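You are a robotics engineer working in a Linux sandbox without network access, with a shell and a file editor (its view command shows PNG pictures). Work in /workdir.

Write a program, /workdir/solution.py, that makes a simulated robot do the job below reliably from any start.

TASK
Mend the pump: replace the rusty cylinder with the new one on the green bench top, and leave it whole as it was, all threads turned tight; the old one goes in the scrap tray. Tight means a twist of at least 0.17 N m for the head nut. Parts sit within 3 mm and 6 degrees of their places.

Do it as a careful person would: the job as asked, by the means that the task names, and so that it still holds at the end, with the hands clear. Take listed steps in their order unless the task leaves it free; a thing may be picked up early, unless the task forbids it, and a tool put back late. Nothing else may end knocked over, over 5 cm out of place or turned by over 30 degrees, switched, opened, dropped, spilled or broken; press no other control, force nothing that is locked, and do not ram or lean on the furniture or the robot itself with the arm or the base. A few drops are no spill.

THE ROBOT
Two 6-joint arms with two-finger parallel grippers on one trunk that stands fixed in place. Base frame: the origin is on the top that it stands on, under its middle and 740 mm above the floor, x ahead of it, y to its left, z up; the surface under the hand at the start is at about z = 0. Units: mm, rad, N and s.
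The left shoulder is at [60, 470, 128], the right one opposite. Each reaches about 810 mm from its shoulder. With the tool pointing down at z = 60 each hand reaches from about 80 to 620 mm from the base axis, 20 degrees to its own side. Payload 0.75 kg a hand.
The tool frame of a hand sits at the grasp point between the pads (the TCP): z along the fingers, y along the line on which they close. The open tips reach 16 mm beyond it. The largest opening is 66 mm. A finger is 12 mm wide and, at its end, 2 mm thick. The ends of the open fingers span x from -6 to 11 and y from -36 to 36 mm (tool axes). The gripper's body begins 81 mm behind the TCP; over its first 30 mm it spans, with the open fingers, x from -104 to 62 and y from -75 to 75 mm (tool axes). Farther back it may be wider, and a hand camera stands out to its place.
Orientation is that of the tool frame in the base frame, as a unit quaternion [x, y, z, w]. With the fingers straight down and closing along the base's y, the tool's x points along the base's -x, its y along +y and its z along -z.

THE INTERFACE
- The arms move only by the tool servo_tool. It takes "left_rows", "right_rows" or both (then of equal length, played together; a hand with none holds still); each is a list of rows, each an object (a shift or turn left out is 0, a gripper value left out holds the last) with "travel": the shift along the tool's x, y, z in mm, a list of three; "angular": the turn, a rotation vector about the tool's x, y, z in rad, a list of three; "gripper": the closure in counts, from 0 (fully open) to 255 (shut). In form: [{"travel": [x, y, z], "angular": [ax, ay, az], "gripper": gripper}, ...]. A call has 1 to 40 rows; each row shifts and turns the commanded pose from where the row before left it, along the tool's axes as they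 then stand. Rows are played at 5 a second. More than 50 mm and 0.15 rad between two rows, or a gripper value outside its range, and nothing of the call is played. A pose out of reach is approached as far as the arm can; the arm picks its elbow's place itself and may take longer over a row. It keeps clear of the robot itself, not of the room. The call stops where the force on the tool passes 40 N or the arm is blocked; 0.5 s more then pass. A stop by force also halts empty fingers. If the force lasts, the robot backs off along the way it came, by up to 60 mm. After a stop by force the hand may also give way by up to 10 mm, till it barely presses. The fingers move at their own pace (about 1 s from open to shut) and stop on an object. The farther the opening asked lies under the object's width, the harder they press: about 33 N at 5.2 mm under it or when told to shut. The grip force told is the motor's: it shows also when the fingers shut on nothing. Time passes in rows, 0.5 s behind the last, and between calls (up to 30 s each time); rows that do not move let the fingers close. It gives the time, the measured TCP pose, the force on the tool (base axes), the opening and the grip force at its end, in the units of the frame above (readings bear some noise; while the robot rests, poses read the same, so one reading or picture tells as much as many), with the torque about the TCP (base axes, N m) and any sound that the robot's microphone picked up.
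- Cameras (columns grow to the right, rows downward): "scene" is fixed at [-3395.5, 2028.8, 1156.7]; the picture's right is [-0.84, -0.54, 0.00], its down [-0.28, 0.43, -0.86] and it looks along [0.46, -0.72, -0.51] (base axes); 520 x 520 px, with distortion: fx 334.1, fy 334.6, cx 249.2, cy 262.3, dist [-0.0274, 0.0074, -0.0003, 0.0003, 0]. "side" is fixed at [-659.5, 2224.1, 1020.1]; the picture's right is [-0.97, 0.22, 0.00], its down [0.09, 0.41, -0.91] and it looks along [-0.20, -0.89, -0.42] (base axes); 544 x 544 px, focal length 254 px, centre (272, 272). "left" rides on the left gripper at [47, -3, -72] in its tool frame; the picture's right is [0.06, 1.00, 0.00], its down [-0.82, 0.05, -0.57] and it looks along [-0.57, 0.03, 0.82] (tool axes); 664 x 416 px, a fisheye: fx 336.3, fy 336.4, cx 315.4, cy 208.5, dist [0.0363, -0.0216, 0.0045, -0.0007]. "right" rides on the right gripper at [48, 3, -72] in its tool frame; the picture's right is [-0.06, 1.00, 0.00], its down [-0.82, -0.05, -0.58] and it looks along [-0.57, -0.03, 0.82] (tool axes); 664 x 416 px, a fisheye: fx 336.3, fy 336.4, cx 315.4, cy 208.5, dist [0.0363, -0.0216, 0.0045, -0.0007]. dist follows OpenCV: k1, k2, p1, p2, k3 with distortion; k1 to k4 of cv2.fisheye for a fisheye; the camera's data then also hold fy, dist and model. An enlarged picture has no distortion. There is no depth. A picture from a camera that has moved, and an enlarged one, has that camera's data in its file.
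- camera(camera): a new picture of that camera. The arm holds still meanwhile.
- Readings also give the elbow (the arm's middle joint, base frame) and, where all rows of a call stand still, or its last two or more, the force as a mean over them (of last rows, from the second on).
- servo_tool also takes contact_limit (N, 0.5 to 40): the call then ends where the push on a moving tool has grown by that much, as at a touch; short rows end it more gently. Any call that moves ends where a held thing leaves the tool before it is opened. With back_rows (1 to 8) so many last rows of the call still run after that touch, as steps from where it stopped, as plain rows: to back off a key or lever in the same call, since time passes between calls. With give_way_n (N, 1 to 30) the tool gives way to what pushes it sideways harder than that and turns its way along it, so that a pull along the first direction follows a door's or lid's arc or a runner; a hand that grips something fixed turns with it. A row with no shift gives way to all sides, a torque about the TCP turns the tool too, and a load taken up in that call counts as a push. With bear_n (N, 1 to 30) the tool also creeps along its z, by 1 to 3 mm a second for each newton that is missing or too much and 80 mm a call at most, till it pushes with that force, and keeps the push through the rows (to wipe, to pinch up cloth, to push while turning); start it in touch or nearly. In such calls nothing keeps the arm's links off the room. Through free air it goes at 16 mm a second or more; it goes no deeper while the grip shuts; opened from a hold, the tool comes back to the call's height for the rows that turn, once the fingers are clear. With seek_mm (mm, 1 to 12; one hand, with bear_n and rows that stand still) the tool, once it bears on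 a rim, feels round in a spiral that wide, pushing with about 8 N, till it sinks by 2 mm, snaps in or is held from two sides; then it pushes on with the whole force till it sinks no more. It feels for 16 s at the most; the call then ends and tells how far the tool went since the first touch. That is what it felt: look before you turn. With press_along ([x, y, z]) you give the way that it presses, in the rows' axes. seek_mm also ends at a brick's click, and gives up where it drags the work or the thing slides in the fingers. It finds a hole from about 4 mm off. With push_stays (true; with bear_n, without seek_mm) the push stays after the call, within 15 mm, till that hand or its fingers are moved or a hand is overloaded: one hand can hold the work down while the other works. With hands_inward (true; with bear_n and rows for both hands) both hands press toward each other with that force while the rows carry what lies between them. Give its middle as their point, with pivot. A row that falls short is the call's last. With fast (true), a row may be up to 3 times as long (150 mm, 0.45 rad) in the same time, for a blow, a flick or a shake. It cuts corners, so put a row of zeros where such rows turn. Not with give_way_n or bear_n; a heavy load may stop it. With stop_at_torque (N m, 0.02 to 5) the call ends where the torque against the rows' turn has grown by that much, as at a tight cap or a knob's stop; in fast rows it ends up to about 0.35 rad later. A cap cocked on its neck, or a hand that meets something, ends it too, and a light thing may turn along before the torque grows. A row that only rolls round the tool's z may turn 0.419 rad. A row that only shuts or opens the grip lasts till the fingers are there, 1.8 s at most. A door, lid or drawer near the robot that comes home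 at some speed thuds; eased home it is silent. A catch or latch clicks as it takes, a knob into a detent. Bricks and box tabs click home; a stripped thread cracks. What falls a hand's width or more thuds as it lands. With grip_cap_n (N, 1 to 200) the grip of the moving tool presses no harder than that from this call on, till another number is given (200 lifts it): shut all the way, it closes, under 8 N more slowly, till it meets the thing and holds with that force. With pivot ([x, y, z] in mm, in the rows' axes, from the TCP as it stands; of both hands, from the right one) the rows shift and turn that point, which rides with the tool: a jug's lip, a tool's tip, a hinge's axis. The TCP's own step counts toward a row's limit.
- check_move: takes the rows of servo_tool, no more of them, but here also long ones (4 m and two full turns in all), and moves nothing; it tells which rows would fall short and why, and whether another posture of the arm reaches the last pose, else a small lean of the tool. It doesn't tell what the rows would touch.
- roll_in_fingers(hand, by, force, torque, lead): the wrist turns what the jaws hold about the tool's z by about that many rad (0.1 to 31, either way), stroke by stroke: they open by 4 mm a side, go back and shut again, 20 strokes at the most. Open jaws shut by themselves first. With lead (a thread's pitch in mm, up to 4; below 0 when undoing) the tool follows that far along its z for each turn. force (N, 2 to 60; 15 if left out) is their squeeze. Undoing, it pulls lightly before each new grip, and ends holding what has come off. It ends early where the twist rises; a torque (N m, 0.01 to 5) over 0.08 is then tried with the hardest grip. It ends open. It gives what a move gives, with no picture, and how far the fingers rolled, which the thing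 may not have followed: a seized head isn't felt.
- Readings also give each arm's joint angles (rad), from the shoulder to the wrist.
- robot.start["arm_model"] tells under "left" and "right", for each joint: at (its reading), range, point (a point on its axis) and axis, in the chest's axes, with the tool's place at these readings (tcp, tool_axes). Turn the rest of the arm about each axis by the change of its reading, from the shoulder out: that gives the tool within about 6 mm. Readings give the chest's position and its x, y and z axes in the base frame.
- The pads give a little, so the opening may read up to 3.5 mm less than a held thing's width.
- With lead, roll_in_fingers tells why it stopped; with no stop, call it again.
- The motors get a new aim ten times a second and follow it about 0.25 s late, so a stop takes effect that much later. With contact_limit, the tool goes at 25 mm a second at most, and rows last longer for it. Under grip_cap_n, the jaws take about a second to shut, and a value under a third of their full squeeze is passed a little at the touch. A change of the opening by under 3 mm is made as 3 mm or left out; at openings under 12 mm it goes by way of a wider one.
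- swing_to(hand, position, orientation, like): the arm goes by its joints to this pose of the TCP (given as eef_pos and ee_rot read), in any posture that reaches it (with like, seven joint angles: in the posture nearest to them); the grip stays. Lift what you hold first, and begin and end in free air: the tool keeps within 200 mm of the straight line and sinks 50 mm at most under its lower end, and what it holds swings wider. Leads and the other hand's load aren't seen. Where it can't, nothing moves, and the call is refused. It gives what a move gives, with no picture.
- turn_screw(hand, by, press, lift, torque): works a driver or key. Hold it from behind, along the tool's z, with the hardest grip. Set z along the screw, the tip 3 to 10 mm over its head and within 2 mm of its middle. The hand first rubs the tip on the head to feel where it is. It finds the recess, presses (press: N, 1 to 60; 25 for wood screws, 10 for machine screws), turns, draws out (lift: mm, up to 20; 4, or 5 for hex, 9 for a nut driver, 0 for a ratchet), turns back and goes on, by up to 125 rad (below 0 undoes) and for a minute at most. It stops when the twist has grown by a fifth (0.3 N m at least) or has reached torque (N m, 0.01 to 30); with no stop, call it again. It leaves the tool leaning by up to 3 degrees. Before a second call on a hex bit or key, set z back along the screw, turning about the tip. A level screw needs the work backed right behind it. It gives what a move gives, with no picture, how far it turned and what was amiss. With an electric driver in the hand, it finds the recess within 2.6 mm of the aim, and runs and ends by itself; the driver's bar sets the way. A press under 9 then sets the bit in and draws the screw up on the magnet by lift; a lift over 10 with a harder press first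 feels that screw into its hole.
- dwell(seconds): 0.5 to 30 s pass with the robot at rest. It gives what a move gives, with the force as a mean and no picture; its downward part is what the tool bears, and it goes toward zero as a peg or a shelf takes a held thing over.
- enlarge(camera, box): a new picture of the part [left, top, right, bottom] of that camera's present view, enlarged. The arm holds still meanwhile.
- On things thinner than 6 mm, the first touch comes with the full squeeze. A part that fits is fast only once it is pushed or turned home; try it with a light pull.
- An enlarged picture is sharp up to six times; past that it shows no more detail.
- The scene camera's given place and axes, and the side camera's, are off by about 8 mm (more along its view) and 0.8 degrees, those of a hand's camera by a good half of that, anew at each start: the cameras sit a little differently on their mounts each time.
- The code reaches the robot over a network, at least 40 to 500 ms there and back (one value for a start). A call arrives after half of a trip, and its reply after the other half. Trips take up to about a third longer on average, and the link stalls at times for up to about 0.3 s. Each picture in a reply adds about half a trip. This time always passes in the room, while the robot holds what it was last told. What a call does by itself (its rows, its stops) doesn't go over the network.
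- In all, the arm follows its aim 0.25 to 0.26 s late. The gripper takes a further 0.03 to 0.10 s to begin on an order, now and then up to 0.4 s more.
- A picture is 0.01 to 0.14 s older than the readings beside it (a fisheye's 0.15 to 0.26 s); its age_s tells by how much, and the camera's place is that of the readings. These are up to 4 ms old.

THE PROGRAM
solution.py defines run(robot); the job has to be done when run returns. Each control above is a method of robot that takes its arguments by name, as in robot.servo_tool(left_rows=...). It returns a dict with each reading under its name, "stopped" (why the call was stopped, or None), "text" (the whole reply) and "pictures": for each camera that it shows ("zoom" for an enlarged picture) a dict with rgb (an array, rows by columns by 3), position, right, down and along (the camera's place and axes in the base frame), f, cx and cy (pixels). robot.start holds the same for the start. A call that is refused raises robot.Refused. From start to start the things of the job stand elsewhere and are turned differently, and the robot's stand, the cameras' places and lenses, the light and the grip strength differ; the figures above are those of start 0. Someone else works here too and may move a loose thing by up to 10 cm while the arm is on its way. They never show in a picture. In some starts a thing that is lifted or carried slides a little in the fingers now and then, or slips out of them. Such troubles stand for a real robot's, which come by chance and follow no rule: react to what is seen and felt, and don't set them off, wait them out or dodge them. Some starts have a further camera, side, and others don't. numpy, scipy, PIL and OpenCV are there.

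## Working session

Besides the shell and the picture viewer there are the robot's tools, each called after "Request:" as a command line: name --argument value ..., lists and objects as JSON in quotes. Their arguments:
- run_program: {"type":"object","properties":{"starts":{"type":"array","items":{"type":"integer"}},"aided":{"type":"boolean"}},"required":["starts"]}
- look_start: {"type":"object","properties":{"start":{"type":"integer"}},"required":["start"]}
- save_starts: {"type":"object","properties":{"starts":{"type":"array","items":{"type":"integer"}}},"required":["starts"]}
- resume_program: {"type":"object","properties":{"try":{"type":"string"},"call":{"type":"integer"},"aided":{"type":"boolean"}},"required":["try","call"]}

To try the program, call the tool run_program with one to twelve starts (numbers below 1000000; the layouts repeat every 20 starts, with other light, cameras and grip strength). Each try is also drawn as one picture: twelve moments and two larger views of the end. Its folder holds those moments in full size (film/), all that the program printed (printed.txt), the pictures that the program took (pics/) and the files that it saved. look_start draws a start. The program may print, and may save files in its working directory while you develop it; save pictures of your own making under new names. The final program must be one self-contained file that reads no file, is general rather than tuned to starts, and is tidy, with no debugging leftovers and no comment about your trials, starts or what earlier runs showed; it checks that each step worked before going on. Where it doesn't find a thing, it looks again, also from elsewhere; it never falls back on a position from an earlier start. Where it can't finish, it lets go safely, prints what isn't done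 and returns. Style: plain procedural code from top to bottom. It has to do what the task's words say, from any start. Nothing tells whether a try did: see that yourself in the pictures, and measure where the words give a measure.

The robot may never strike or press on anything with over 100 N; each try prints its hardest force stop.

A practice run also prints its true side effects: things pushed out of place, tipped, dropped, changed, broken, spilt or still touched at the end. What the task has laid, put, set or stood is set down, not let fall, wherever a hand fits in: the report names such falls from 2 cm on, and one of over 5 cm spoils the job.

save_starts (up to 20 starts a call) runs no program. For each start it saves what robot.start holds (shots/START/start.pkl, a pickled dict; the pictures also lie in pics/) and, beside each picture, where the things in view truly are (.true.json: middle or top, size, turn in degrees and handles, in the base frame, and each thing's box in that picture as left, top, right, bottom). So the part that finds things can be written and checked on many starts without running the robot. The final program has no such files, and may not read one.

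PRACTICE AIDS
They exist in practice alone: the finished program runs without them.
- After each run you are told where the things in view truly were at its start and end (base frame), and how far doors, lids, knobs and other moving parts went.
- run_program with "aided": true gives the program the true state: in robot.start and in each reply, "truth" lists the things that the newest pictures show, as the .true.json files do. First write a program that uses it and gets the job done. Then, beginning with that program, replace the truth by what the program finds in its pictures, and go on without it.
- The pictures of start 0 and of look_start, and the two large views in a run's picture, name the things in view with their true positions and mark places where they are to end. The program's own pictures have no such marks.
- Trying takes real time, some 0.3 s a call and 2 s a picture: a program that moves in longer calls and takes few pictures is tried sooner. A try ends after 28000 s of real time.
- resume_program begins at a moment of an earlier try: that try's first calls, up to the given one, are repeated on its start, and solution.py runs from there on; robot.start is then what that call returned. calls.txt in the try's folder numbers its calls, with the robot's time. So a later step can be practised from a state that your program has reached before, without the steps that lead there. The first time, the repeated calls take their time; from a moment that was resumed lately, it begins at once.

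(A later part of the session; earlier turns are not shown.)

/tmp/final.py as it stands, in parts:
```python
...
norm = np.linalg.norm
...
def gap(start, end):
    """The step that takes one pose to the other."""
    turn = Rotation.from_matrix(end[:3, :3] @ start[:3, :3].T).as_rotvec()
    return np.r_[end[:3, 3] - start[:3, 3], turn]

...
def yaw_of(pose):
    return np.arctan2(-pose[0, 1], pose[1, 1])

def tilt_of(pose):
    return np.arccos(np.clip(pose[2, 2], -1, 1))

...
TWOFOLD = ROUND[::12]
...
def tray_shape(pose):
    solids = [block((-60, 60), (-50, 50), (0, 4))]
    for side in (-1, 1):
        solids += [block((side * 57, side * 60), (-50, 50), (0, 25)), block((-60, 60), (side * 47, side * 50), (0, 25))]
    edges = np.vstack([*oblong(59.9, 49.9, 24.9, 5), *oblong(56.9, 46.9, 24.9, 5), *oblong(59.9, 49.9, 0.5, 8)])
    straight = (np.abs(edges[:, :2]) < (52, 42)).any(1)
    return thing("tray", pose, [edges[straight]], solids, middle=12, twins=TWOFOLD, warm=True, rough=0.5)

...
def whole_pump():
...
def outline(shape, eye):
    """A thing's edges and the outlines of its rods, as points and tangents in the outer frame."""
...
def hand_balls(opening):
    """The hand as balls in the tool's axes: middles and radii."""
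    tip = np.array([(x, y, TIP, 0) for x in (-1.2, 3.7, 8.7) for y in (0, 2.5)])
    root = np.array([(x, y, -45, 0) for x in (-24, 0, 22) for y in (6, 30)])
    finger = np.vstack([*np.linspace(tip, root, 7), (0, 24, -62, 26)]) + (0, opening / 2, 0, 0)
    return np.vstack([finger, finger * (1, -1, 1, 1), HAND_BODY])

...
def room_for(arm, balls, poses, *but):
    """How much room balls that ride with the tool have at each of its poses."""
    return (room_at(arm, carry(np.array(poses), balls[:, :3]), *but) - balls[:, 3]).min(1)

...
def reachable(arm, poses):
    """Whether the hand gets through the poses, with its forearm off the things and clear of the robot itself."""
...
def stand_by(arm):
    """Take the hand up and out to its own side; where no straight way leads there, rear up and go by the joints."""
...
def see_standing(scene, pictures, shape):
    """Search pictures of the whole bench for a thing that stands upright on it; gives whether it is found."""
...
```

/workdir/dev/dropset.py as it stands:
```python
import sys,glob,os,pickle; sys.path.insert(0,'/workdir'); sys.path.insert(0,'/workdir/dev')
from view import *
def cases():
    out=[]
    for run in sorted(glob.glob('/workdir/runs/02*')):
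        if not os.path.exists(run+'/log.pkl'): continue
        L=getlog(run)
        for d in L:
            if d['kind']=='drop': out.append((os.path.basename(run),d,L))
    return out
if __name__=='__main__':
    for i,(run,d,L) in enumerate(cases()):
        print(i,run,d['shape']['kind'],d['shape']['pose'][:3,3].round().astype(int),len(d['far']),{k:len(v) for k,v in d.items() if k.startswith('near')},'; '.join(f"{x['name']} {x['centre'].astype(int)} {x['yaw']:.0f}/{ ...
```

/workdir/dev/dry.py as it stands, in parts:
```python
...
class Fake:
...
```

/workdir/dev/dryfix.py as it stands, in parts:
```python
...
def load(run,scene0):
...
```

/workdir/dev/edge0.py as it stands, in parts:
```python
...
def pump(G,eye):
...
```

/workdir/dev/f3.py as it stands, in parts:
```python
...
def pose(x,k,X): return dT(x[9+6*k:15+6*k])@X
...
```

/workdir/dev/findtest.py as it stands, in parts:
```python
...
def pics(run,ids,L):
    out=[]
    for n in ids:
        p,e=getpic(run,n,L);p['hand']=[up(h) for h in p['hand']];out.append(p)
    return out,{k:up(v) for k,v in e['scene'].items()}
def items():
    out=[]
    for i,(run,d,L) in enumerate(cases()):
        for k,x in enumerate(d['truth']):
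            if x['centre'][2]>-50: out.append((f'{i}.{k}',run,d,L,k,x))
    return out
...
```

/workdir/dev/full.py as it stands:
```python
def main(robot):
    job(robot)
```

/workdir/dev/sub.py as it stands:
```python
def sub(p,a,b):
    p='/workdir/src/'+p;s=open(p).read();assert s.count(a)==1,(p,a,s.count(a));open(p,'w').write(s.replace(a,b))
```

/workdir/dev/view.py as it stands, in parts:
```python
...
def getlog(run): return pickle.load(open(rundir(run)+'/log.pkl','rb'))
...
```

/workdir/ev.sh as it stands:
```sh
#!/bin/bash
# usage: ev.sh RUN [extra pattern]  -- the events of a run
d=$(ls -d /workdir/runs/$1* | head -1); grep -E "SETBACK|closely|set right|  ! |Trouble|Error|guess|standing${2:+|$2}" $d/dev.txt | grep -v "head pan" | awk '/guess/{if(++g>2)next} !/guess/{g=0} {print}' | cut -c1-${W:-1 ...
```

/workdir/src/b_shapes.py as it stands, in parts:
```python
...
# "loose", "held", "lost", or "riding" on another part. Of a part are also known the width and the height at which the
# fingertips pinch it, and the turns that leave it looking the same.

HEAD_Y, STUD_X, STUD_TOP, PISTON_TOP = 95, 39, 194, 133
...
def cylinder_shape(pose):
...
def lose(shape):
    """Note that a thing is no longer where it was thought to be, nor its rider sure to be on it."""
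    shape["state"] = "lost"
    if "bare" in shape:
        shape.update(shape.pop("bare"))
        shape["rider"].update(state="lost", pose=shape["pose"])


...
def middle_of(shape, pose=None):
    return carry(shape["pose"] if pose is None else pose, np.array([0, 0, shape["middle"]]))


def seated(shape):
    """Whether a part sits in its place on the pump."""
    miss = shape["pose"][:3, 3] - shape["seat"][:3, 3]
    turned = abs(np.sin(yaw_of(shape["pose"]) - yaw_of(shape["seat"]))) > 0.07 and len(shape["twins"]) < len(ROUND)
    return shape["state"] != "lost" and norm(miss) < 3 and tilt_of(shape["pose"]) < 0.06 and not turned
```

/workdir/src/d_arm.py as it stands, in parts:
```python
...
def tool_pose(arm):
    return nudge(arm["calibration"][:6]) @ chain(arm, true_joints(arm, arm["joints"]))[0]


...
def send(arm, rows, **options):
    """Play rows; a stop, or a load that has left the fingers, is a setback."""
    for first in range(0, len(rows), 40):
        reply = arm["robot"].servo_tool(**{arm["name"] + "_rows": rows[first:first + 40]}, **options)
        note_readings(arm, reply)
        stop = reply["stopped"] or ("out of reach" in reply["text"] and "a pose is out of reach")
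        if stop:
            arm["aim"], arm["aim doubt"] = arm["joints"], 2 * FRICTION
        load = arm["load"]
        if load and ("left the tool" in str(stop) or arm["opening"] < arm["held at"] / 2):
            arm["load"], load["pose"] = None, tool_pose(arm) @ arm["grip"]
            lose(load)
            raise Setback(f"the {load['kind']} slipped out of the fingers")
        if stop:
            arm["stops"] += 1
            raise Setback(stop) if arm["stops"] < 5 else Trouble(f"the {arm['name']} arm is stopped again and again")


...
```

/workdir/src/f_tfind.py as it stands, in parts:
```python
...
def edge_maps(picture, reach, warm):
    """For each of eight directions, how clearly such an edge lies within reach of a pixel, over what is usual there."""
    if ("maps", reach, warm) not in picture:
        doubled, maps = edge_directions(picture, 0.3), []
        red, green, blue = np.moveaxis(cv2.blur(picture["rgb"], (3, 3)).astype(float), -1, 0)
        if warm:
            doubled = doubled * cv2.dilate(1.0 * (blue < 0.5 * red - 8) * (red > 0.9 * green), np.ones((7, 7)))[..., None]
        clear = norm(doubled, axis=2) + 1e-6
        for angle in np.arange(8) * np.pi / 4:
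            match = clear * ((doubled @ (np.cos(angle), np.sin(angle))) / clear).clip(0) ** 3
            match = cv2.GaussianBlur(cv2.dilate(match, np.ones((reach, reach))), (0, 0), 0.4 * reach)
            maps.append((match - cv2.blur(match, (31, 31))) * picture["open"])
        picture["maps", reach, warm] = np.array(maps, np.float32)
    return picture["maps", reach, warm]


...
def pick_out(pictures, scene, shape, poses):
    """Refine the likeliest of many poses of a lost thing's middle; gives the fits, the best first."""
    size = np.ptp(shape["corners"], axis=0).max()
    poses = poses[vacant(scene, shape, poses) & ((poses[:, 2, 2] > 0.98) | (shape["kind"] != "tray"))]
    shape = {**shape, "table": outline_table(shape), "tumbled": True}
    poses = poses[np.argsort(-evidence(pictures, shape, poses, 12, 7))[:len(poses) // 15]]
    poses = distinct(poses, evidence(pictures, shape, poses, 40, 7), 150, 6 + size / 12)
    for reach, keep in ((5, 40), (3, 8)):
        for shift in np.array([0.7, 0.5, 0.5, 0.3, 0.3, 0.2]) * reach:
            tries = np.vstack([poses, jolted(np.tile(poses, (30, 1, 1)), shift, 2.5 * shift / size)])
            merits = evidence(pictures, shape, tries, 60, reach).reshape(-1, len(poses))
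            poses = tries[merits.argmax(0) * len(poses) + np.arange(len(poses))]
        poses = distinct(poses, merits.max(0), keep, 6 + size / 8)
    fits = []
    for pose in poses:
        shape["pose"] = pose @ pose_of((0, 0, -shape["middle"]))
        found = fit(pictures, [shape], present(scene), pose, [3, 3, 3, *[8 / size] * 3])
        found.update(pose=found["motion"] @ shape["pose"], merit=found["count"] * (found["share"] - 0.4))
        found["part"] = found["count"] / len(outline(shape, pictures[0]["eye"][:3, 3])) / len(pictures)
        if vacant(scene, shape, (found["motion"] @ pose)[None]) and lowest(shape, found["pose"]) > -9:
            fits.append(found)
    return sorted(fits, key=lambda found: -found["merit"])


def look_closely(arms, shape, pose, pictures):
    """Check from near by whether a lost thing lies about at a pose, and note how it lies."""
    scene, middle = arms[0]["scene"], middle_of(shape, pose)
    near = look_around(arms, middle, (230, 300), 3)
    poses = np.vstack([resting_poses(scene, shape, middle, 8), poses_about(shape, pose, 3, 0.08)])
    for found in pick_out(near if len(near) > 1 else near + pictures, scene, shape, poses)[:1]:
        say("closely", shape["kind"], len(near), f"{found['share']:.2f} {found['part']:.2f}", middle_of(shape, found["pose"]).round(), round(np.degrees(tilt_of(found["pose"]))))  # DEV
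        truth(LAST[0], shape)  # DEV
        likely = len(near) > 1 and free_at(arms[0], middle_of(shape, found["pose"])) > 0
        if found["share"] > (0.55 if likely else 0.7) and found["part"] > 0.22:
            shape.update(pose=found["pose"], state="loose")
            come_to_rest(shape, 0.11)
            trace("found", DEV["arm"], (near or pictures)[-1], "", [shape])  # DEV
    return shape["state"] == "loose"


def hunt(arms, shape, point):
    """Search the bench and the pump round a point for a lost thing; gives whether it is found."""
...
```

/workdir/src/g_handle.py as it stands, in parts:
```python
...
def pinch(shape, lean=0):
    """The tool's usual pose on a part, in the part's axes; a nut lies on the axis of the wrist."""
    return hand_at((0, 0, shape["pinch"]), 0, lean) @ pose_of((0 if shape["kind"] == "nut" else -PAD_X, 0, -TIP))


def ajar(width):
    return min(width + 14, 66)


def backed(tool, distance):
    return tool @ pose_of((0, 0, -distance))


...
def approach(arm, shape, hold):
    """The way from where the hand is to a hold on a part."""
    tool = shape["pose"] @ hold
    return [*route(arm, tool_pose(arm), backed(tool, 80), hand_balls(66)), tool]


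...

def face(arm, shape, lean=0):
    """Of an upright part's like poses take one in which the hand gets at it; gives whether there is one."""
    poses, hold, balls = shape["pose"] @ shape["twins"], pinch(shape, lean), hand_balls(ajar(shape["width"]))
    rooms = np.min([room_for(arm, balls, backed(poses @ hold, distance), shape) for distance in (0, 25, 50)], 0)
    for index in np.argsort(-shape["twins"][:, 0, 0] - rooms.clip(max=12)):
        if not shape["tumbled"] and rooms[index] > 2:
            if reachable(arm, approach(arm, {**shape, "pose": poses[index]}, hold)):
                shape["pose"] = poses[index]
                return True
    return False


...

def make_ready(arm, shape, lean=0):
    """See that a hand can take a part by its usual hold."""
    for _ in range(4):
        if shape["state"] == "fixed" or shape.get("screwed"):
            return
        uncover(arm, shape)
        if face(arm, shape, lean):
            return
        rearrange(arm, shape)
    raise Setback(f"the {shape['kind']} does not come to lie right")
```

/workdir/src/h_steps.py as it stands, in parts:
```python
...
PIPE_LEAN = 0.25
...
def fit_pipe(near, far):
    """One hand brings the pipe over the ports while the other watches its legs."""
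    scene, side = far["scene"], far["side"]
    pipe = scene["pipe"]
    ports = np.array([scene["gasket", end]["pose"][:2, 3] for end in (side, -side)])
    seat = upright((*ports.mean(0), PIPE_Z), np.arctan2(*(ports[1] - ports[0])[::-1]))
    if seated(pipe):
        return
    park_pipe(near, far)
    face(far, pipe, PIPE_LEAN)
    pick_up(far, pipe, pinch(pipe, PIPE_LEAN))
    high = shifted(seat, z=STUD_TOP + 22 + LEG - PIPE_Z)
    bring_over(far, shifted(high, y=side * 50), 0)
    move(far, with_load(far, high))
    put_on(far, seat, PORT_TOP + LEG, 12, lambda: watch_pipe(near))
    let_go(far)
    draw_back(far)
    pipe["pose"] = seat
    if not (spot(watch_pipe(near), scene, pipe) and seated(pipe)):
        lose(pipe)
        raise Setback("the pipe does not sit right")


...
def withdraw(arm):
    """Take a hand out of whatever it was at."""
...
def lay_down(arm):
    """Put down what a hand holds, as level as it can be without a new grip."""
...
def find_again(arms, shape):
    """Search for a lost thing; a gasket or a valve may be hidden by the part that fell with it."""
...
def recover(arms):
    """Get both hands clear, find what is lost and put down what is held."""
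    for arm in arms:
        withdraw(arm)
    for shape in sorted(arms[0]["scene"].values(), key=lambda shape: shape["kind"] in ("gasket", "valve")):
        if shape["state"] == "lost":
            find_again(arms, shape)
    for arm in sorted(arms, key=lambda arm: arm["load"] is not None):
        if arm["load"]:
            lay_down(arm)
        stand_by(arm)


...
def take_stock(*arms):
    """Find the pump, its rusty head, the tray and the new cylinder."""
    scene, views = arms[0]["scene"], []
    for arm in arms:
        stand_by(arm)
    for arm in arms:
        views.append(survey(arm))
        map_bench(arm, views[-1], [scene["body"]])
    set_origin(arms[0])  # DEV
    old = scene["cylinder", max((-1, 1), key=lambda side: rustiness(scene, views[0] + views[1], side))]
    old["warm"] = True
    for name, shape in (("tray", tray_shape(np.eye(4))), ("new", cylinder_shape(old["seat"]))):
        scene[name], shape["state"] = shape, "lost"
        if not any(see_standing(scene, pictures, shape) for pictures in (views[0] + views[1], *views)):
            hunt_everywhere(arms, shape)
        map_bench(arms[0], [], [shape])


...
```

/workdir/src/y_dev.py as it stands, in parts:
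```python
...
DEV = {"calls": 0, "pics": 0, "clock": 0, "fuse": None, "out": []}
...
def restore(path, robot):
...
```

View /workdir/v/a.png

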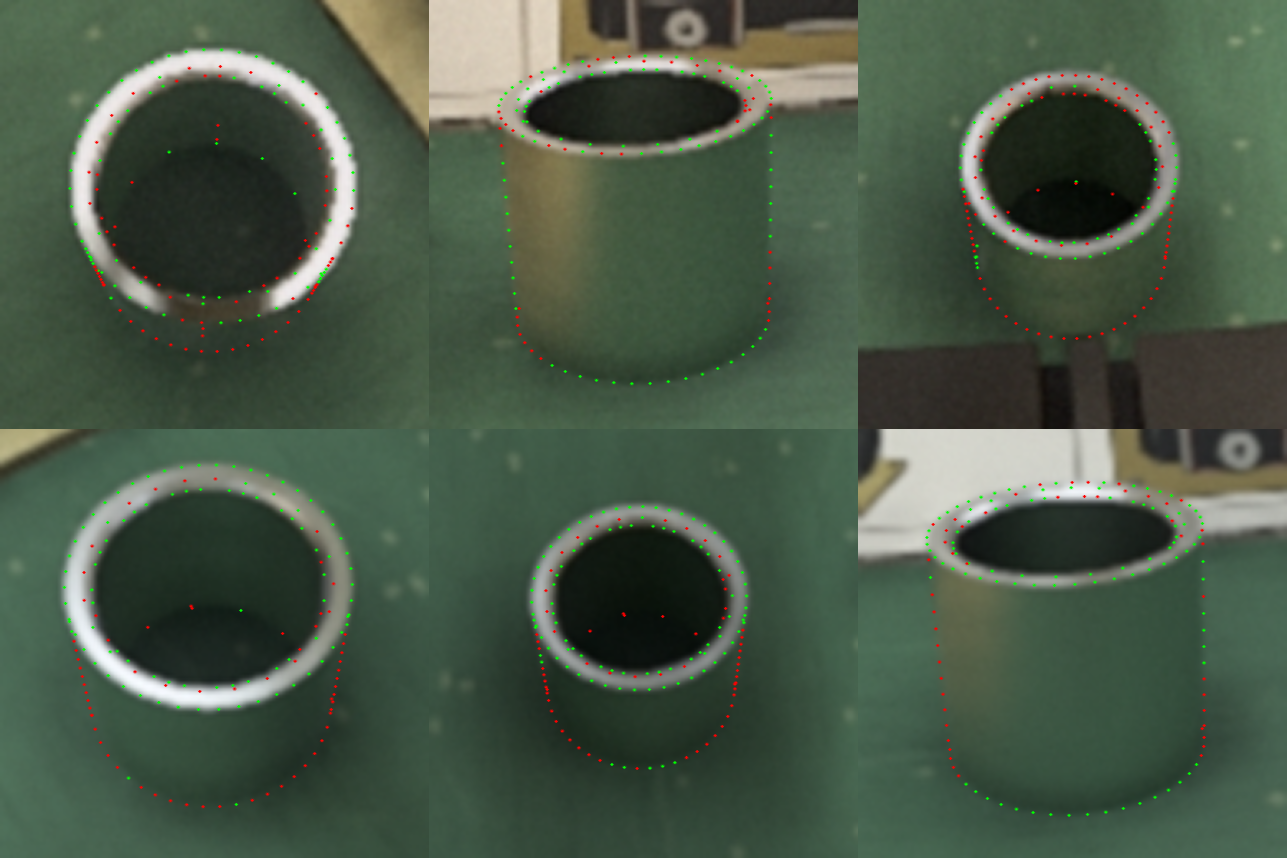

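```bash
cd /workdir/dev && python3 - <<'F'
from sub import sub
sub('f_tfind.py','''        found.update(pose=found["motion"] @ shape["pose"], merit''','''        found["share"] += 0.1 * ("mirrors" in shape)
        found.update(pose=found["motion"] @ shape["pose"], merit''')
sub('h_steps.py','''("new", cylinder_shape(old["seat"]))):''','''("new", {**cylinder_shape(old["seat"]), "mirrors": True})):''')
sub('b_shapes.py','''# fingertips pinch it, and the turns that leave it looking the same.
''','''# fingertips pinch it, and the turns that leave it looking the same (its twins). A "warm" thing is red, rusty or of
# brass or copper; one that "mirrors" the bench shows only a part of its outline.
''')
sub('g_handle.py','''np.argsort(-shape["twins"][:, 0, 0] - rooms.clip(max=12))''','''np.argsort(-4 * shape["twins"][:, 0, 0] - rooms.clip(max=12))''')
F
cat > t101.py <<'F'
from findtest import *
import dry
for r in ('037_start100','037_start101','037_start102','037_start103'):
    arms=S.restore(f'/workdir/runs/{r}/ck_fit_nuts.pkl',dry.Fake());sc=arms[0]['scene'];arm=arms[1];shape=sc['pipe']
    poses, hold, balls = shape["pose"] @ shape["twins"], S.pinch(shape, S.PIPE_LEAN), S.hand_balls(S.ajar(shape["width"]))
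    print(r,np.min([S.room_for(arm, balls, S.backed(poses @ hold, distance), shape) for distance in (0, 25, 50)], 0),[S.reachable(arm,S.approach(arm,{**shape,'pose':p},hold)) for p in poses],[round(np.degrees(S.yaw_of(p))) for p in poses])
F
cd ..; ./build.sh dev/full.py; cd dev; OMP_NUM_THREADS=1 python3 t101.py
```

```text
037_start100 [8.79 5.  ] [True, True] [0, 180]
037_start101 [0.98 8.63] [True, True] [0, 180]
037_start102 [ 8.89 -3.  ] [True, True] [0, -180]
037_start103 [8.65 8.64] [True, True] [0, 180]
```

```bash
cd /workdir/dev && python3 - <<'F'
from sub import sub
sub('h_steps.py','''    face(far, pipe, PIPE_LEAN)
''','''    pipe["pose"] = max(pipe["pose"] @ TWOFOLD, key=lambda pose: pose[0, 0])
''')
sub('g_handle.py','''def face(arm, shape, lean=0):''','''def face(arm, shape):''')
sub('g_handle.py','''shape["pose"] @ shape["twins"], pinch(shape, lean), hand_balls''','''shape["pose"] @ shape["twins"], pinch(shape), hand_balls''')
sub('g_handle.py','''def make_ready(arm, shape, lean=0):''','''def make_ready(arm, shape):''')
sub('g_handle.py','''        if face(arm, shape, lean):''','''        if face(arm, shape):''')
F
cd ..; grep -n "make_ready(\|face(" src/*.py | cut -c1-100; ./build.sh dev/full.py
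```

```text
src/g_handle.py:186:def face(arm, shape):
src/g_handle.py:294:def make_ready(arm, shape):
src/g_handle.py:300:        if face(arm, shape):
src/h_steps.py:117:    make_ready(arm, shape)
src/h_steps.py:131:    make_ready(arm, shape)
src/h_steps.py:178:    make_ready(near, old)
```

Request:
run_program --starts '[104,105,106,107,108]' --aided true

```text
start 104: the program ran to its end; ended at 4532 s after 2975 calls; force stops 0; side effects: none; picture: runs/038_start104/film.png
truly, at the start (base frame, mm): cylinder middle [164.0, -298.0, 25.0], turned 40.0 degrees; valve plate middle [125.0, 75.0, 154.0], turned -90.0 degrees; head gasket middle [125.0, 75.0, 160.0], turned -90.0 degrees; head cover middle [125.0, 75.0, 176.0], turned -90.0 degrees; valve plate middle [125.0, -115.0, 154.0], turned -90.0 degrees; head gasket middle [125.0, -115.0, 160.0], turned -90.0 degrees; head cover middle [125.0, -115.0, 175.0], turned -90.0 degrees; copper pipe middle [125.0, -20.0, 203.0], turned -90.0 degrees; head nut middle [164.0, 75.0, 194.0], turned -90.0 degrees; head nut middle [86.0, -115.0, 194.0], turned -90.0 degrees; head nut middle [164.0, -115.0, 194.0], turned -90.0 degrees; rusty cylinder middle [125.0, 75.0, 125.0], turned -90.0 degrees; pump scrap top [111.0, 282.0, 4.0], turned -121.0 degrees; leaflet middle [322.0, -326.0, 133.0], turned -91.0 degrees; chip shield middle [150.0, 690.0, 29.0], turned 0.0 degrees; scrap tray middle [111.0, 282.0, 13.0], turned -121.0 degrees
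truly, at the end (base frame, mm): cylinder middle [125.0, 74.0, 125.0], turned 119.0 degrees; valve plate middle [124.0, 74.0, 154.0], turned -90.0 degrees; head gasket middle [141.0, 167.0, 7.0], turned -93.0 degrees; head cover middle [125.0, 75.0, 173.0], turned -90.0 degrees; cylinder middle [125.0, -115.0, 125.0], turned -90.0 degrees; valve plate middle [125.0, -115.0, 154.0], turned -90.0 degrees; head gasket middle [125.0, -115.0, 160.0], turned -90.0 degrees; head cover middle [125.0, -115.0, 175.0], turned -90.0 degrees; copper pipe middle [122.0, -116.0, 189.0], turned -180.0 degrees; head nut middle [86.0, 75.0, 191.0], turned 9.0 degrees; head nut middle [164.0, 75.0, 194.0], turned 121.0 degrees; head nut middle [86.0, -115.0, 194.0], turned -90.0 degrees; head nut middle [164.0, -115.0, 194.0], turned -90.0 degrees; rusty cylinder middle [111.0, 281.0, 29.0], turned -90.0 degrees; pump scrap top [111.0, 282.0, 4.0], turned -121.0 degrees; leaflet middle [322.0, -326.0, 133.0], turned -91.0 degrees
Setback: the plate slipped out of the fingers.
Setback: a nut does not draw down.
Setback: a nut does not draw down.
Setback: a nut does not draw down.
Setback: a nut does not draw down.
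Setback: a nut does not draw down.
Setback: a nut does not draw down.
Setback: a nut does not draw down.
Setback: a nut does not draw down.
Setback: a nut does not draw down.
Setback: a nut does not draw down.
Stopped: there were too many setbacks. Not done: fit nuts, fit pipe.

start 105: the program ran to its end; ended at 1018 s after 535 calls; force stops 0; side effects: none; picture: runs/038_start105/film.png
truly, at the start (base frame, mm): cylinder middle [91.0, -277.0, 25.0], turned 2.0 degrees; valve plate middle [125.0, 125.0, 154.0], turned -90.0 degrees; head gasket middle [125.0, 125.0, 160.0], turned -90.0 degrees; head cover middle [125.0, 125.0, 176.0], turned -90.0 degrees; cylinder middle [125.0, -65.0, 125.0], turned -90.0 degrees; valve plate middle [125.0, -65.0, 154.0], turned -90.0 degrees; head gasket middle [125.0, -65.0, 160.0], turned -90.0 degrees; head cover middle [125.0, -65.0, 175.0], turned -90.0 degrees; copper pipe middle [125.0, 30.0, 203.0], turned -90.0 degrees; head nut middle [164.0, 125.0, 194.0], turned -90.0 degrees; head nut middle [164.0, -65.0, 194.0], turned -90.0 degrees; rusty cylinder middle [125.0, 125.0, 125.0], turned -90.0 degrees; pump scrap top [273.0, 291.0, 4.0], turned -56.0 degrees; scrap tray middle [273.0, 291.0, 13.0], turned -56.0 degrees; leaflet middle [316.0, -221.0, 133.0], turned -86.0 degrees
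truly, at the end (base frame, mm): cylinder middle [125.0, 125.0, 125.0], turned 65.0 degrees; valve plate middle [125.0, 125.0, 154.0], turned -90.0 degrees; head gasket middle [125.0, 125.0, 160.0], turned -90.0 degrees; head cover middle [125.0, 125.0, 175.0], turned -90.0 degrees; cylinder middle [125.0, -65.0, 125.0], turned -90.0 degrees; valve plate middle [125.0, -65.0, 154.0], turned -90.0 degrees; head gasket middle [125.0, -65.0, 160.0], turned -90.0 degrees; head cover middle [125.0, -65.0, 175.0], turned -90.0 degrees; copper pipe middle [125.0, 29.0, 203.0], turned -90.0 degrees; head nut middle [164.0, 125.0, 194.0], turned 30.0 degrees; head nut middle [86.0, -65.0, 194.0], turned -90.0 degrees; head nut middle [164.0, -65.0, 194.0], turned -90.0 degrees; rusty cylinder middle [271.0, 290.0, 29.0], turned -90.0 degrees; pump scrap top [273.0, 291.0, 4.0], turned -56.0 degrees; leaflet middle [316.0, -221.0, 133.0], turned -86.0 degrees; scrap tray middle [273.0, 291.0, 13.0], turned -56.0 degrees
The pump is mended.

start 106: the program ran to its end; ended at 1139 s after 563 calls; force stops 0; side effects: none; picture: runs/038_start106/film.png
truly, at the start (base frame, mm): cylinder middle [211.0, -227.0, 25.0], turned 131.0 degrees; head gasket middle [175.0, 125.0, 160.0], turned -90.0 degrees; head cover middle [175.0, 125.0, 176.0], turned -90.0 degrees; cylinder middle [175.0, -65.0, 125.0], turned -90.0 degrees; valve plate middle [175.0, -65.0, 154.0], turned -90.0 degrees; head gasket middle [175.0, -65.0, 160.0], turned -90.0 degrees; head cover middle [175.0, -65.0, 175.0], turned -90.0 degrees; copper pipe middle [175.0, 30.0, 203.0], turned -90.0 degrees; head nut middle [136.0, 125.0, 194.0], turned -90.0 degrees; head nut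 middle [214.0, 125.0, 194.0], turned -90.0 degrees; head nut middle [214.0, -65.0, 194.0], turned -90.0 degrees; rusty cylinder middle [175.0, 125.0, 125.0], turned -90.0 degrees; pump scrap top [355.0, 140.0, 4.0], turned 113.0 degrees; leaflet middle [370.0, -303.0, 133.0], turned -92.0 degrees; scrap tray middle [355.0, 140.0, 13.0], turned 113.0 degrees
truly, at the end (base frame, mm): cylinder middle [175.0, 125.0, 125.0], turned 119.0 degrees; valve plate middle [175.0, 124.0, 154.0], turned -90.0 degrees; head gasket middle [175.0, 124.0, 160.0], turned -90.0 degrees; head cover middle [175.0, 124.0, 175.0], turned -90.0 degrees; cylinder middle [175.0, -65.0, 125.0], turned -90.0 degrees; valve plate middle [175.0, -65.0, 154.0], turned -90.0 degrees; head gasket middle [175.0, -65.0, 160.0], turned -90.0 degrees; head cover middle [175.0, -65.0, 175.0], turned -90.0 degrees; copper pipe middle [175.0, 29.0, 203.0], turned -90.0 degrees; head nut middle [214.0, 125.0, 194.0], turned 47.0 degrees; head nut middle [136.0, -65.0, 194.0], turned -90.0 degrees; head nut middle [214.0, -65.0, 194.0], turned -90.0 degrees; rusty cylinder middle [356.0, 140.0, 29.0], turned -61.0 degrees; pump scrap top [355.0, 140.0, 4.0], turned 113.0 degrees; leaflet middle [370.0, -303.0, 133.0], turned -92.0 degrees; scrap tray middle [355.0, 140.0, 13.0], turned 113.0 degrees
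Setback: the nut is not where it was.
The pump is mended.

start 107: the program ran to its end; ended at 1970 s after 870 calls; force stops 0; side effects: none; picture: runs/038_start107/film.png
truly, at the start (base frame, mm): cylinder middle [120.0, -334.0, 25.0], turned -121.0 degrees; valve plate middle [125.0, 75.0, 154.0], turned -90.0 degrees; head gasket middle [125.0, 75.0, 160.0], turned -90.0 degrees; head cover middle [125.0, 75.0, 176.0], turned -90.0 degrees; cylinder middle [125.0, -115.0, 125.0], turned -90.0 degrees; valve plate middle [125.0, -115.0, 154.0], turned -90.0 degrees; head gasket middle [125.0, -115.0, 160.0], turned -90.0 degrees; head cover middle [125.0, -115.0, 175.0], turned -90.0 degrees; copper pipe middle [125.0, -20.0, 203.0], turned -90.0 degrees; head nut middle [86.0, 75.0, 194.0], turned -90.0 degrees; head nut middle [164.0, 75.0, 194.0], turned -90.0 degrees; head nut middle [86.0, -115.0, 194.0], turned -90.0 degrees; head nut middle [164.0, -115.0, 194.0], turned -90.0 degrees; rusty cylinder middle [125.0, 75.0, 125.0], turned -90.0 degrees; pump scrap top [178.0, 286.0, 4.0], turned -94.0 degrees; leaflet middle [324.0, -361.0, 133.0], turned -91.0 degrees
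truly, at the end (base frame, mm): cylinder middle [125.0, 75.0, 125.0], turned -19.0 degrees; valve plate middle [125.0, 75.0, 154.0], turned 90.0 degrees; head gasket middle [125.0, 75.0, 160.0], turned 90.0 degrees; head cover middle [125.0, 75.0, 175.0], turned 90.0 degrees; cylinder middle [125.0, -115.0, 125.0], turned -90.0 degrees; valve plate middle [125.0, -115.0, 154.0], turned -90.0 degrees; head gasket middle [125.0, -115.0, 160.0], turned -90.0 degrees; head cover middle [125.0, -115.0, 175.0], turned -90.0 degrees; copper pipe middle [125.0, -20.0, 203.0], turned -90.0 degrees; head nut middle [86.0, 75.0, 194.0], turned 18.0 degrees; head nut middle [164.0, 75.0, 194.0], turned 123.0 degrees; head nut middle [86.0, -115.0, 194.0], turned -90.0 degrees; head nut middle [164.0, -115.0, 194.0], turned -90.0 degrees; rusty cylinder middle [177.0, 285.0, 29.0], turned -90.0 degrees; pump scrap top [178.0, 286.0, 4.0], turned -94.0 degrees; leaflet middle [324.0, -361.0, 133.0], turned -91.0 degrees
Setback: the plate slipped out of the fingers.
Setback: the plate is not where it was.
Setback: the plate slipped out of the fingers.
Setback: the gasket is not gripped.
The pump is mended.

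start 108: the program did not end by itself; ended at 75 s after 36 calls; force stops 0; side effects: none; picture: runs/038_start108/film.png
truly, at the start (base frame, mm): cylinder middle [206.0, -213.0, 25.0], turned 109.0 degrees; head gasket middle [175.0, 125.0, 160.0], turned -90.0 degrees; head cover middle [175.0, 125.0, 176.0], turned -90.0 degrees; cylinder middle [175.0, -65.0, 125.0], turned -90.0 degrees; valve plate middle [175.0, -65.0, 154.0], turned -90.0 degrees; head gasket middle [175.0, -65.0, 160.0], turned -90.0 degrees; head cover middle [175.0, -65.0, 175.0], turned -90.0 degrees; copper pipe middle [175.0, 30.0, 203.0], turned -90.0 degrees; head nut middle [136.0, 125.0, 194.0], turned -90.0 degrees; head nut middle [214.0, 125.0, 194.0], turned -90.0 degrees; head nut middle [214.0, -65.0, 194.0], turned -90.0 degrees; rusty cylinder middle [175.0, 125.0, 125.0], turned -90.0 degrees; pump scrap top [300.0, 250.0, 4.0], turned -70.0 degrees; scrap tray middle [300.0, 250.0, 13.0], turned -70.0 degrees; leaflet middle [400.0, -229.0, 133.0], turned -90.0 degrees
truly, at the end (base frame, mm): cylinder middle [206.0, -213.0, 25.0], turned 109.0 degrees; valve plate middle [175.0, 125.0, 154.0], turned -90.0 degrees; head gasket middle [175.0, 125.0, 160.0], turned -90.0 degrees; head cover middle [175.0, 125.0, 176.0], turned -90.0 degrees; cylinder middle [175.0, -65.0, 125.0], turned -90.0 degrees; valve plate middle [175.0, -65.0, 154.0], turned -90.0 degrees; head gasket middle [175.0, -65.0, 160.0], turned -90.0 degrees; head cover middle [175.0, -65.0, 175.0], turned -90.0 degrees; copper pipe middle [175.0, 30.0, 203.0], turned -90.0 degrees; head nut middle [136.0, 125.0, 194.0], turned -90.0 degrees; head nut middle [136.0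, -65.0, 194.0], turned -90.0 degrees; rusty cylinder middle [175.0, 125.0, 125.0], turned -90.0 degrees; pump scrap top [300.0, 250.0, 4.0], turned -70.0 degrees; leaflet middle [400.0, -229.0, 133.0], turned -90.0 degrees; scrap tray middle [300.0, 250.0, 13.0], turned -70.0 degrees
```

```bash
cd /workdir; ls -la runs/038_start108 | head -20; cat runs/038_start108/printed.txt; tail -3 runs/038_start108/calls.txt; free -m; cat /sys/fs/cgroup/memory.max /sys/fs/cgroup/memory.peak 2>/dev/null; cat /sys/fs/cgroup/memory.events 2>/dev/null; ls runs/026_start47; cat runs/026_start47/printed.txt 2>/dev/null | head -5; tail -2 runs/026_start47/calls.txt
```

```text
total 1136
drwxr-xr-x  4 agent agent    4096 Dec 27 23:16 .
drwxr-xr-x 86 agent agent    4096 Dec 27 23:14 ..
-rw-r--r--  1 agent agent     679 Jan  1  1970 calls.txt
drwxr-xr-x  2 agent agent    4096 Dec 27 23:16 film
-rw-r--r--  1 agent agent 1038486 Jan  1  1970 film.png
drwxr-xr-x  2 agent agent    4096 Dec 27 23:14 pics
-rw-r--r--  1 agent agent       0 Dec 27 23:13 printed.txt
-rw-r--r--  1 agent agent  101390 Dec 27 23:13 solution.py
34 69.3 s servo_tool
35 69.4 s camera
36 74.6 s servo_tool
               total        used        free      shared  buff/cache   available
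Mem:            3984         286        3772          13          99        3698
Swap:              0           0           0
pics
printed.txt
solution.pytail: cannot open 'runs/026_start47/calls.txt' for reading: No such file or directory
```

```bash
cd /workdir && awk '/CHECKPOINT park_pipe/{f=1} f' runs/038_start104/dev.txt | awk '/CHECKPOINT build_head/{exit} {print}' | grep -E "gasket|cover|SETBACK|plate" | cut -c1-190 | head -90
```

```text
[145 p35] close in gasket [-0.6 -0.6  0.2] [-0.1  0.1 -0.1]
[146 p35] grab gasket 57.7
[149 p36]    grip left 0.93 163 gasket [ 0.6 -0.   0.1] [ 0.1  0.1 -0. ] at [ -1.   94.2 202.9] 0.3
[149 p36]    truth head gasket [ -1  95 205] -90/0; head cover [ -1  95 220] -90/0
[151 p37]    grip left 0.91 161 gasket [-0. -0.  0.] [-0.1 -0.   0. ] at [139.4 264.4  36.6] 1.0
[151 p37]    truth head gasket [141 265  39] -90/1; head cover [141 265  55] -90/1
[158 p38]    spot left 0.97 170 gasket [-0.4  1.  -0.6] [ 0.   0.2 -0.1] at [137.7 264.   -0.9]
[167 p40] close in plate [ 0.4  0.3 -0.3] [ 0.2 -0.1  0.1]
[168 p40] grab plate 55.6
[171 p41]    grip left 0.88 100 plate [-0.1  0.1 -0.1] [-0.3  0.   0. ] at [ -0.1  95.7 203.8] 0.3
[171 p41]    truth valve plate [  0  95 208] -90/0; outlet valve [  0  95 215] -90/0
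[173 p42]    grip left 0.89 102 plate [-0.1  0.   0.2] [-0.1 -0.1 -0. ] at [-143.7  186.7   36.8] 0.8
[173 p42]    truth valve plate [-143  186   41] -90/1; outlet valve [-143  186   48] -90/1
[179 p43]    spot left 0.99 117 plate [ 0.3  0.5 -0.8] [ 0.1 -0.1  0. ] at [-145.1  190.9   -0.2]
[244 p59]    spot left 0.99 103 plate [-0.2 -0.6  0.2] [ 0.1 -0.1  0.1] at [-145.3  190.3    0. ]
[246 p60]    spot left 0.97 115 plate [-0.3 -0.4  0.4] [ 0.1 -0.1 -0. ] at [-145.7  189.9    0.4]
[248 p60] close in plate [0.6 0.4 0.2] [ 0.2 -0.2  0.2]
[249 p60] grab plate 55.6
[252 p61]    grip left 0.93 102 plate [-0.5  0.1  0. ] [-0.2 -0.1 -0. ] at [-145.3  188.8   29.6] 0.3
[252 p61]    truth valve plate [-145  189   33] -90/0; outlet valve [-145  189   40] -90/0
[255 p62]    grip left 0.91 104 plate [ 0.2 -0.  -0.2] [-0.   0.1 -0. ] at [ -0.1  95.5 213.9] 0.3
[255 p62]    truth valve plate [  0  95 218] -90/0; outlet valve [  0  95 225] -90/0
[257 p63]    grip left 0.91 104 plate [-0.1  0.   0. ] [ 0. -0.  0.] at [  0.1  94.5 201.5] 0.3
[257 p63]    truth valve plate [  1  94 204] -90/0; outlet valve [  1  94 211] -90/0
[262 p64]    grip left 0.92 105 plate [ 0. -0.  0.] [-0.  0. -0.] at [ -0.7  93.4 194.1] 1.1
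[262 p64]    truth valve plate [  0  93 198] -90/1; outlet valve [  0  93 205] -90/1
[265 p65]    grip left 0.92 105 plate [ 0.   0.  -0.1] [ 0.  0. -0.] at [ -0.1  96.1 214.6] 0.2
[265 p65]    truth valve plate [  0  95 218] -90/0; outlet valve [  0  95 225] -90/0
[267 p66]    grip left 0.90 103 plate [-0. -0.  0.] [-0. -0.  0.] at [  1.   92.1 198. ] 0.4
[267 p66]    truth valve plate [  1  92 201] -90/0; outlet valve [  1  91 208] -90/0
[272 p67]    grip left 0.88 100 plate [-0.  0.  0.] [ 0.  -0.1 -0. ] at [  0.1  94.5 185.8] 0.1
[272 p67]    truth valve plate [  0  95 190] -90/0; outlet valve [  0  95 197] -90/0
[273 p67] SETBACK build_head the plate slipped out of the fingers
[288 p71]   guess plate 4 0.82 0.52 [ -1.  95. 155.] 1
[297 p74] closely plate 3 0.84 0.52 [ -1.  95. 155.] 0
[297 p74]    truth valve plate [ -1  95 154] -90/0; outlet valve [ -1  95 161] -89/0
[322 p82]    spot left 0.98 174 gasket [ 1.7 -0.4  0.8] [0.  0.1 0.1] at [139.4 263.6  -0.1]
[324 p83]    spot left 0.95 167 gasket [-0.7  0.1 -0.7] [ 0.  -0.  -0.3] at [138.6 263.7  -0.8]
[328 p83] close in gasket [-0.4  0.5  0.9] [ 0.1  0.  -0.1]
[329 p83] grab gasket 57.7
[332 p84]    grip left 0.90 159 gasket [-0.2  0.1 -0.5] [-0.1 -0.1 -0.1] at [139.5 263.8  30.8] 0.4
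[332 p84]    truth head gasket [141 264  33] -90/0; head cover [140 264  49] -90/0
[335 p85]    grip left 0.92 163 gasket [-0.1  0.   5. ] [-0.2  0.2  0.1] at [ -0.4  95.  207.8] 0.1
[335 p85]    truth head gasket [ 16 187   7] -93/9; head cover [  0  95 226] -90/0
[337 p86]    grip left 0.93 165 gasket [ 0.1  0.  -0.1] [-0.   0.1  0. ] at [  0.7  94.8 197.4] 0.1
[337 p86]    truth head gasket [ 16 187   7] -93/9; head cover [  1  95 215] -90/0
[342 p87]    grip left 0.93 165 gasket [ 0.  -0.  -0.1] [ 0.  0. -0.] at [ -0.2  93.6 190.5] 0.2
[342 p87]    truth head gasket [ 16 187   7] -93/9; head cover [  1  94 208] -90/0
[347 p88]    spot left 0.91 150 gasket [ 0.4  0.  -2.9] [-0.   0.  -0.5] at [  0.4  95.  155.1]
[347 p88]    truth head gasket [ 16 187   7] -93/9; head cover [  0  95 173] -90/0
```

```bash
cd /workdir/dev && export OMP_NUM_THREADS=1 && python3 - <<'F'
from view import *
L=getlog('038_start104')
print([(d['call'],d['reply']['left_grip_width'],d['reply']['left_finger_force']) for d in L if d['kind']=='call' and d['name']=='servo_tool' and 329<=d['call']<=344])
print([l for l in open('/workdir/runs/038_start104/dev.txt') if '  ! ' in l][:4])
import collections
R=collections.defaultdict(list)
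for f in sorted(glob.glob('/workdir/runs/03[3478]*/dev.txt')):
    try: L=getlog(os.path.dirname(f))
    except Exception: continue
    calls={d['call']:d for d in L if d['kind']=='call' and d['name']=='servo_tool'}
    for l in open(f):
        if '] grab ' in l:
            c=int(l[1:].split()[0]);kind=l.split()[3];side='left' if 'left_rows' in calls[c]['args'] else 'right';w=[]
            for k in sorted(calls):
                if k>c and side+'_rows' in calls[k]['args']:
                    if any('gripper' in r for r in calls[k]['args'][side+'_rows']) or calls[k]['reply']['stopped']: break
                    w.append(calls[k]['reply'][side+'_grip_width'])
            if w: R[kind].append((float(l.split()[4]),round(min(w)-float(l.split()[4]),1),round(max(w)-float(l.split()[4]),1)))
for k,v in R.items(): print(k,len(v),'held',sorted(set(x[0] for x in v)),'drop',sorted(x[1] for x in v)[:6],'rise',sorted(x[2] for x in v)[-3:])
F
W=170 ./../ev.sh 038_start107 "grab" | tail -32
cat > mem.py <<'F'
import resource,time
from findtest import *
run='038_start105';L=getlog(run);ids=[d['pic'] for d in L if d['kind']=='locate'][:14];P,_=pics(run,ids,L);scene=S.whole_pump();del L
rss=lambda:resource.getrusage(0).ru_maxrss//1024
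print('loaded',rss())
for shape in (S.tray_shape(np.eye(4)),{**S.cylinder_shape(scene['cylinder',1]['seat']),'mirrors':1}):
    shape['state']='lost';S.DEV['out'].clear();t=time.time();S.see_standing(scene,P,shape);print(rss(),f'{time.time()-t:.1f}s',S.DEV['out'])
F
python3 mem.py
```

```text
[(329, 57.7, 32.6), (330, 57.7, 33.1), (331, 57.7, 32.7), (333, 55.6, 32.7), (334, 55.6, 33.0), (336, 55.6, 33.6), (338, 55.6, 32.7), (339, 55.6, 32.2), (340, 55.6, 33.0), (341, 55.6, 32.5), (343, 54.2, 32.7), (344, 54.2, 32.1)]
['[273 p67]   ! servo_tool stopped in row 10 (left hand): the held thing left the tool; the commanded pose is now the measured one []\n', "[333 p84]   ! servo_tool  ['heard: thud']\n"]
pipe 26 held [6.9, 8.0, 8.1, 8.2, 8.4, 8.6, 8.7, 8.8, 8.9] drop [-1.1, -0.8, -0.3, 0.0, 0.0, 0.0] rise [0.0, 0.0, 0.0]
nut 74 held [22.8, 22.9, 23.0, 23.1, 23.2, 23.3, 23.4, 23.5, 23.7] drop [-0.9, -0.5, -0.4, -0.3, -0.3, -0.3] rise [0.0, 0.0, 0.2]
gasket 31 held [22.9, 57.6, 57.7, 57.8, 57.9] drop [-3.5, -1.8, -0.7, 0.0, 0.0, 0.0] rise [0.0, 0.0, 0.2]
plate 31 held [55.2, 55.4, 55.5, 55.6] drop [-1.7, -1.0, -0.4, -0.3, -0.2, 0.0] rise [0.0, 0.0, 0.0]
cylinder 29 held [53.3, 53.6, 53.7, 53.8, 54.2, 54.3, 54.4, 54.5, 54.6, 54.7, 54.8] drop [-1.1, -0.5, -0.4, -0.3, -0.3, -0.2] rise [0.0, 0.0, 0.0]
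cover 6 held [55.7, 55.8, 55.9] drop [0.0, 0.0, 0.0, 0.0, 0.0, 0.0] rise [0.0, 0.0, 0.0]
valve 2 held [16.3, 16.6] drop [0.0, 0.0] rise [0.0, 0.0]
[301 p75] set right plate left width 55.5 pick -7.0 set -7.0 tilt 0.0 to 0.0 [200. 310.   0.] fails 0.0
[303 p76] SETBACK build_head the plate is not where it was
[318 p80]   guess plate 4 0.80 0.55 [107. 192.   9.] 5
[327 p83] closely plate 3 0.70 0.46 [107. 192.   9.] 4
[339 p87]   guess valve 4 0.72 0.52 [109. 192.  15.] 7
[348 p90] closely valve 3 0.81 0.55 [108. 192.  15.] 7
[351 p90] set right valve left width 17.5 pick -7.0 set 0.0 tilt 7.0 to 0.0 [215. 220.  -4.] fails 0.0
[358 p92] grab valve 16.6
[372 p95] set right plate left width 55.5 pick -7.0 set -7.0 tilt 0.0 to 0.0 [200. 325.   0.] fails 0.0
[382 p97] grab plate 55.5
[405 p102] grab plate 55.5
[409 p103]   ! servo_tool stopped in row 7 (left hand): the held thing left the tool; the commanded pose is now the measured one []
[409 p103] SETBACK build_head the plate slipped out of the fingers
[422 p107]   guess plate 4 0.70 0.48 [208. 319.   6.] 1
[431 p110] closely plate 3 0.71 0.49 [208. 319.   5.] 0
[443 p112] grab plate 55.5
[470 p119] grab valve 16.3
[496 p126] grab gasket 55.5
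[497 p126] SETBACK build_head the gasket is not gripped
[512 p130]   guess cover 4 0.88 0.58 [-97. 265.  14.] 2
[521 p133] closely cover 3 0.95 0.63 [-97. 265.  13.] 2
[533 p137]   guess gasket 4 0.82 0.53 [-62. 204.   7.] 8
[542 p140] closely gasket 3 0.83 0.53 [-62. 204.   7.] 9
[545 p140] set right cover left width 55.5 pick 0.0 set 0.0 tilt 0.0 to 0.0 [185. 280.  -4.] fails 0.0
[552 p142] grab cover 55.9
[566 p145] set right gasket left width 23.8 pick -16.0 set -8.0 tilt 9.0 to 0.0 [-160.  280.    0.] fails 0.0
[576 p147] grab gasket 22.9
[597 p152] grab gasket 57.7
[623 p159] grab cover 55.9
[649 p166] grab nut 22.9
[743 p177] grab nut 22.9
[840 p191] grab pipe 8.1
loaded 140
617 17.3s ['[0 p0]   standing tray 0.77 1116 [148. 261.  12.] 1']
969 10.2s ['[0 p0]   standing cylinder 0.82 476 [ -34. -307.   25.] 0']
```

```bash
cd /workdir/dev && export OMP_NUM_THREADS=1 && python3 - <<'F'
from sub import sub
sub('f_tfind.py','''    if ("maps", reach, warm) not in picture:''','''    if picture.get("maps for") != (reach, warm):''')
sub('f_tfind.py','''            maps.append((match - cv2.blur(match, (31, 31))) * picture["open"])
        picture["maps", reach, warm] = np.array(maps, np.float32)
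    return picture["maps", reach, warm]''','''            maps.append(np.rint(120 * (match - cv2.blur(match, (31, 31))) * picture["open"]).astype(np.int8))
        picture["maps"], picture["maps for"] = np.array(maps), (reach, warm)
    return picture["maps"]''')
sub('d_arm.py','''        if load and ("left the tool" in str(stop) or arm["opening"] < arm["held at"] / 2):
            arm["load"], load["pose"] = None, tool_pose(arm) @ arm["grip"]
            lose(load)
            raise''','''        rider = load and "bare" in load and abs(arm["opening"] - load["rider"]["width"]) < 1.1 and load["rider"]
        if load and (rider or "left the tool" in str(stop) or arm["opening"] < arm["held at"] / 2):
            arm["load"], load["pose"] = None, tool_pose(arm) @ arm["grip"]
            lose(load)
            if rider:
                arm["load"], arm["held at"], rider["state"] = rider, arm["opening"], "held"
            raise''')
sub('d_arm.py','''    """Play rows; a stop, or a load that has left the fingers, is a setback."""''','''    """Play rows; a stop is a setback, and so is a load that has left the fingers, even if they catch its rider."""''')
sub('b_shapes.py','''    return shape["state"] != "lost" and norm(miss) < 3 and tilt_of(shape["pose"]) < 0.06 and not turned''','''    sunk = miss[2] < -1.8 and shape["kind"] in ("gasket", "cover")
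    return shape["state"] != "lost" and norm(miss) < 3 and tilt_of(shape["pose"]) < 0.06 and not (turned or sunk)''')
sub('b_shapes.py','''    """Whether a part sits in its place on the pump."""''','''    """Whether a part sits in its place on the pump; a cover that sits low has no gasket under it."""''')
sub('h_steps.py','''    """Get both hands clear, find what is lost and put down what is held."""
    for arm in arms:
        withdraw(arm)
    for shape in sorted(arms[0]["scene"].values(), key=lambda shape: shape["kind"] in ("gasket", "valve")):
        if shape["state"] == "lost":
            find_again(arms, shape)
    for arm in sorted(arms, key=lambda arm: arm["load"] is not None):
        if arm["load"]:
            lay_down(arm)
        stand_by(arm)
''','''    """Get both hands clear, put what they hold where nothing lost may lie, and find all that is lost."""
    things = sorted(arms[0]["scene"].values(), key=lambda shape: shape["kind"] in ("gasket", "valve"))
    for arm in arms:
        withdraw(arm)
    for arm in arms:
        if arm["load"]:
            for shape in things:
                if shape["state"] == "lost":
                    hunt(arms, shape, middle_of(shape))
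            stand_by(arm["other"])
            lay_down(arm)
    for shape in things:
        if shape["state"] == "lost":
            find_again(arms, shape)
    for arm in arms:
        stand_by(arm)
''')
sub('f_tfind.py','''            shape.update(pose=found["pose"], state="loose")
''','''            least_turned = min(found["pose"] @ shape["twins"], key=lambda pose: norm(gap(shape["pose"], pose)[3:]))
            shape.update(pose=least_turned, state="loose")
''')
F
cd .. && ./build.sh dev/full.py && cd dev && python3 mem.py; grep -n "CHECKPOINT" ../runs/038_start104/dev.txt | head -8; grep -n "CHECKPOINT" ../runs/038_start107/dev.txt | head -4; grep -n "thud" ../runs/038_start107/dev.txt | cut -c1-120
```

```text
loaded 139
298 12.4s ['[0 p0]   standing tray 0.77 1116 [148. 261.  12.] 1']
298 6.9s ['[0 p0]   standing cylinder 0.81 469 [ -34. -307.   25.] 0']
7:[36 p16] CHECKPOINT take_stock
16:[57 p21] CHECKPOINT park_pipe
57:[179 p43] CHECKPOINT strip_head
68:[203 p49] CHECKPOINT scrap_cylinder
97:[240 p58] CHECKPOINT fit_cylinder
124:[273 p67] CHECKPOINT call273
156:[347 p88] CHECKPOINT build_head
185:[490 p98] CHECKPOINT call490
7:[36 p16] CHECKPOINT take_stock
16:[58 p21] CHECKPOINT park_pipe
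58:[182 p43] CHECKPOINT strip_head
68:[205 p49] CHECKPOINT scrap_cylinder
41:[152 p36]   ! servo_tool  ['heard: thud']
108:[254 p61]   ! servo_tool stopped in row 19 (left hand): the held thing left the tool; the commanded pose is now the 
```

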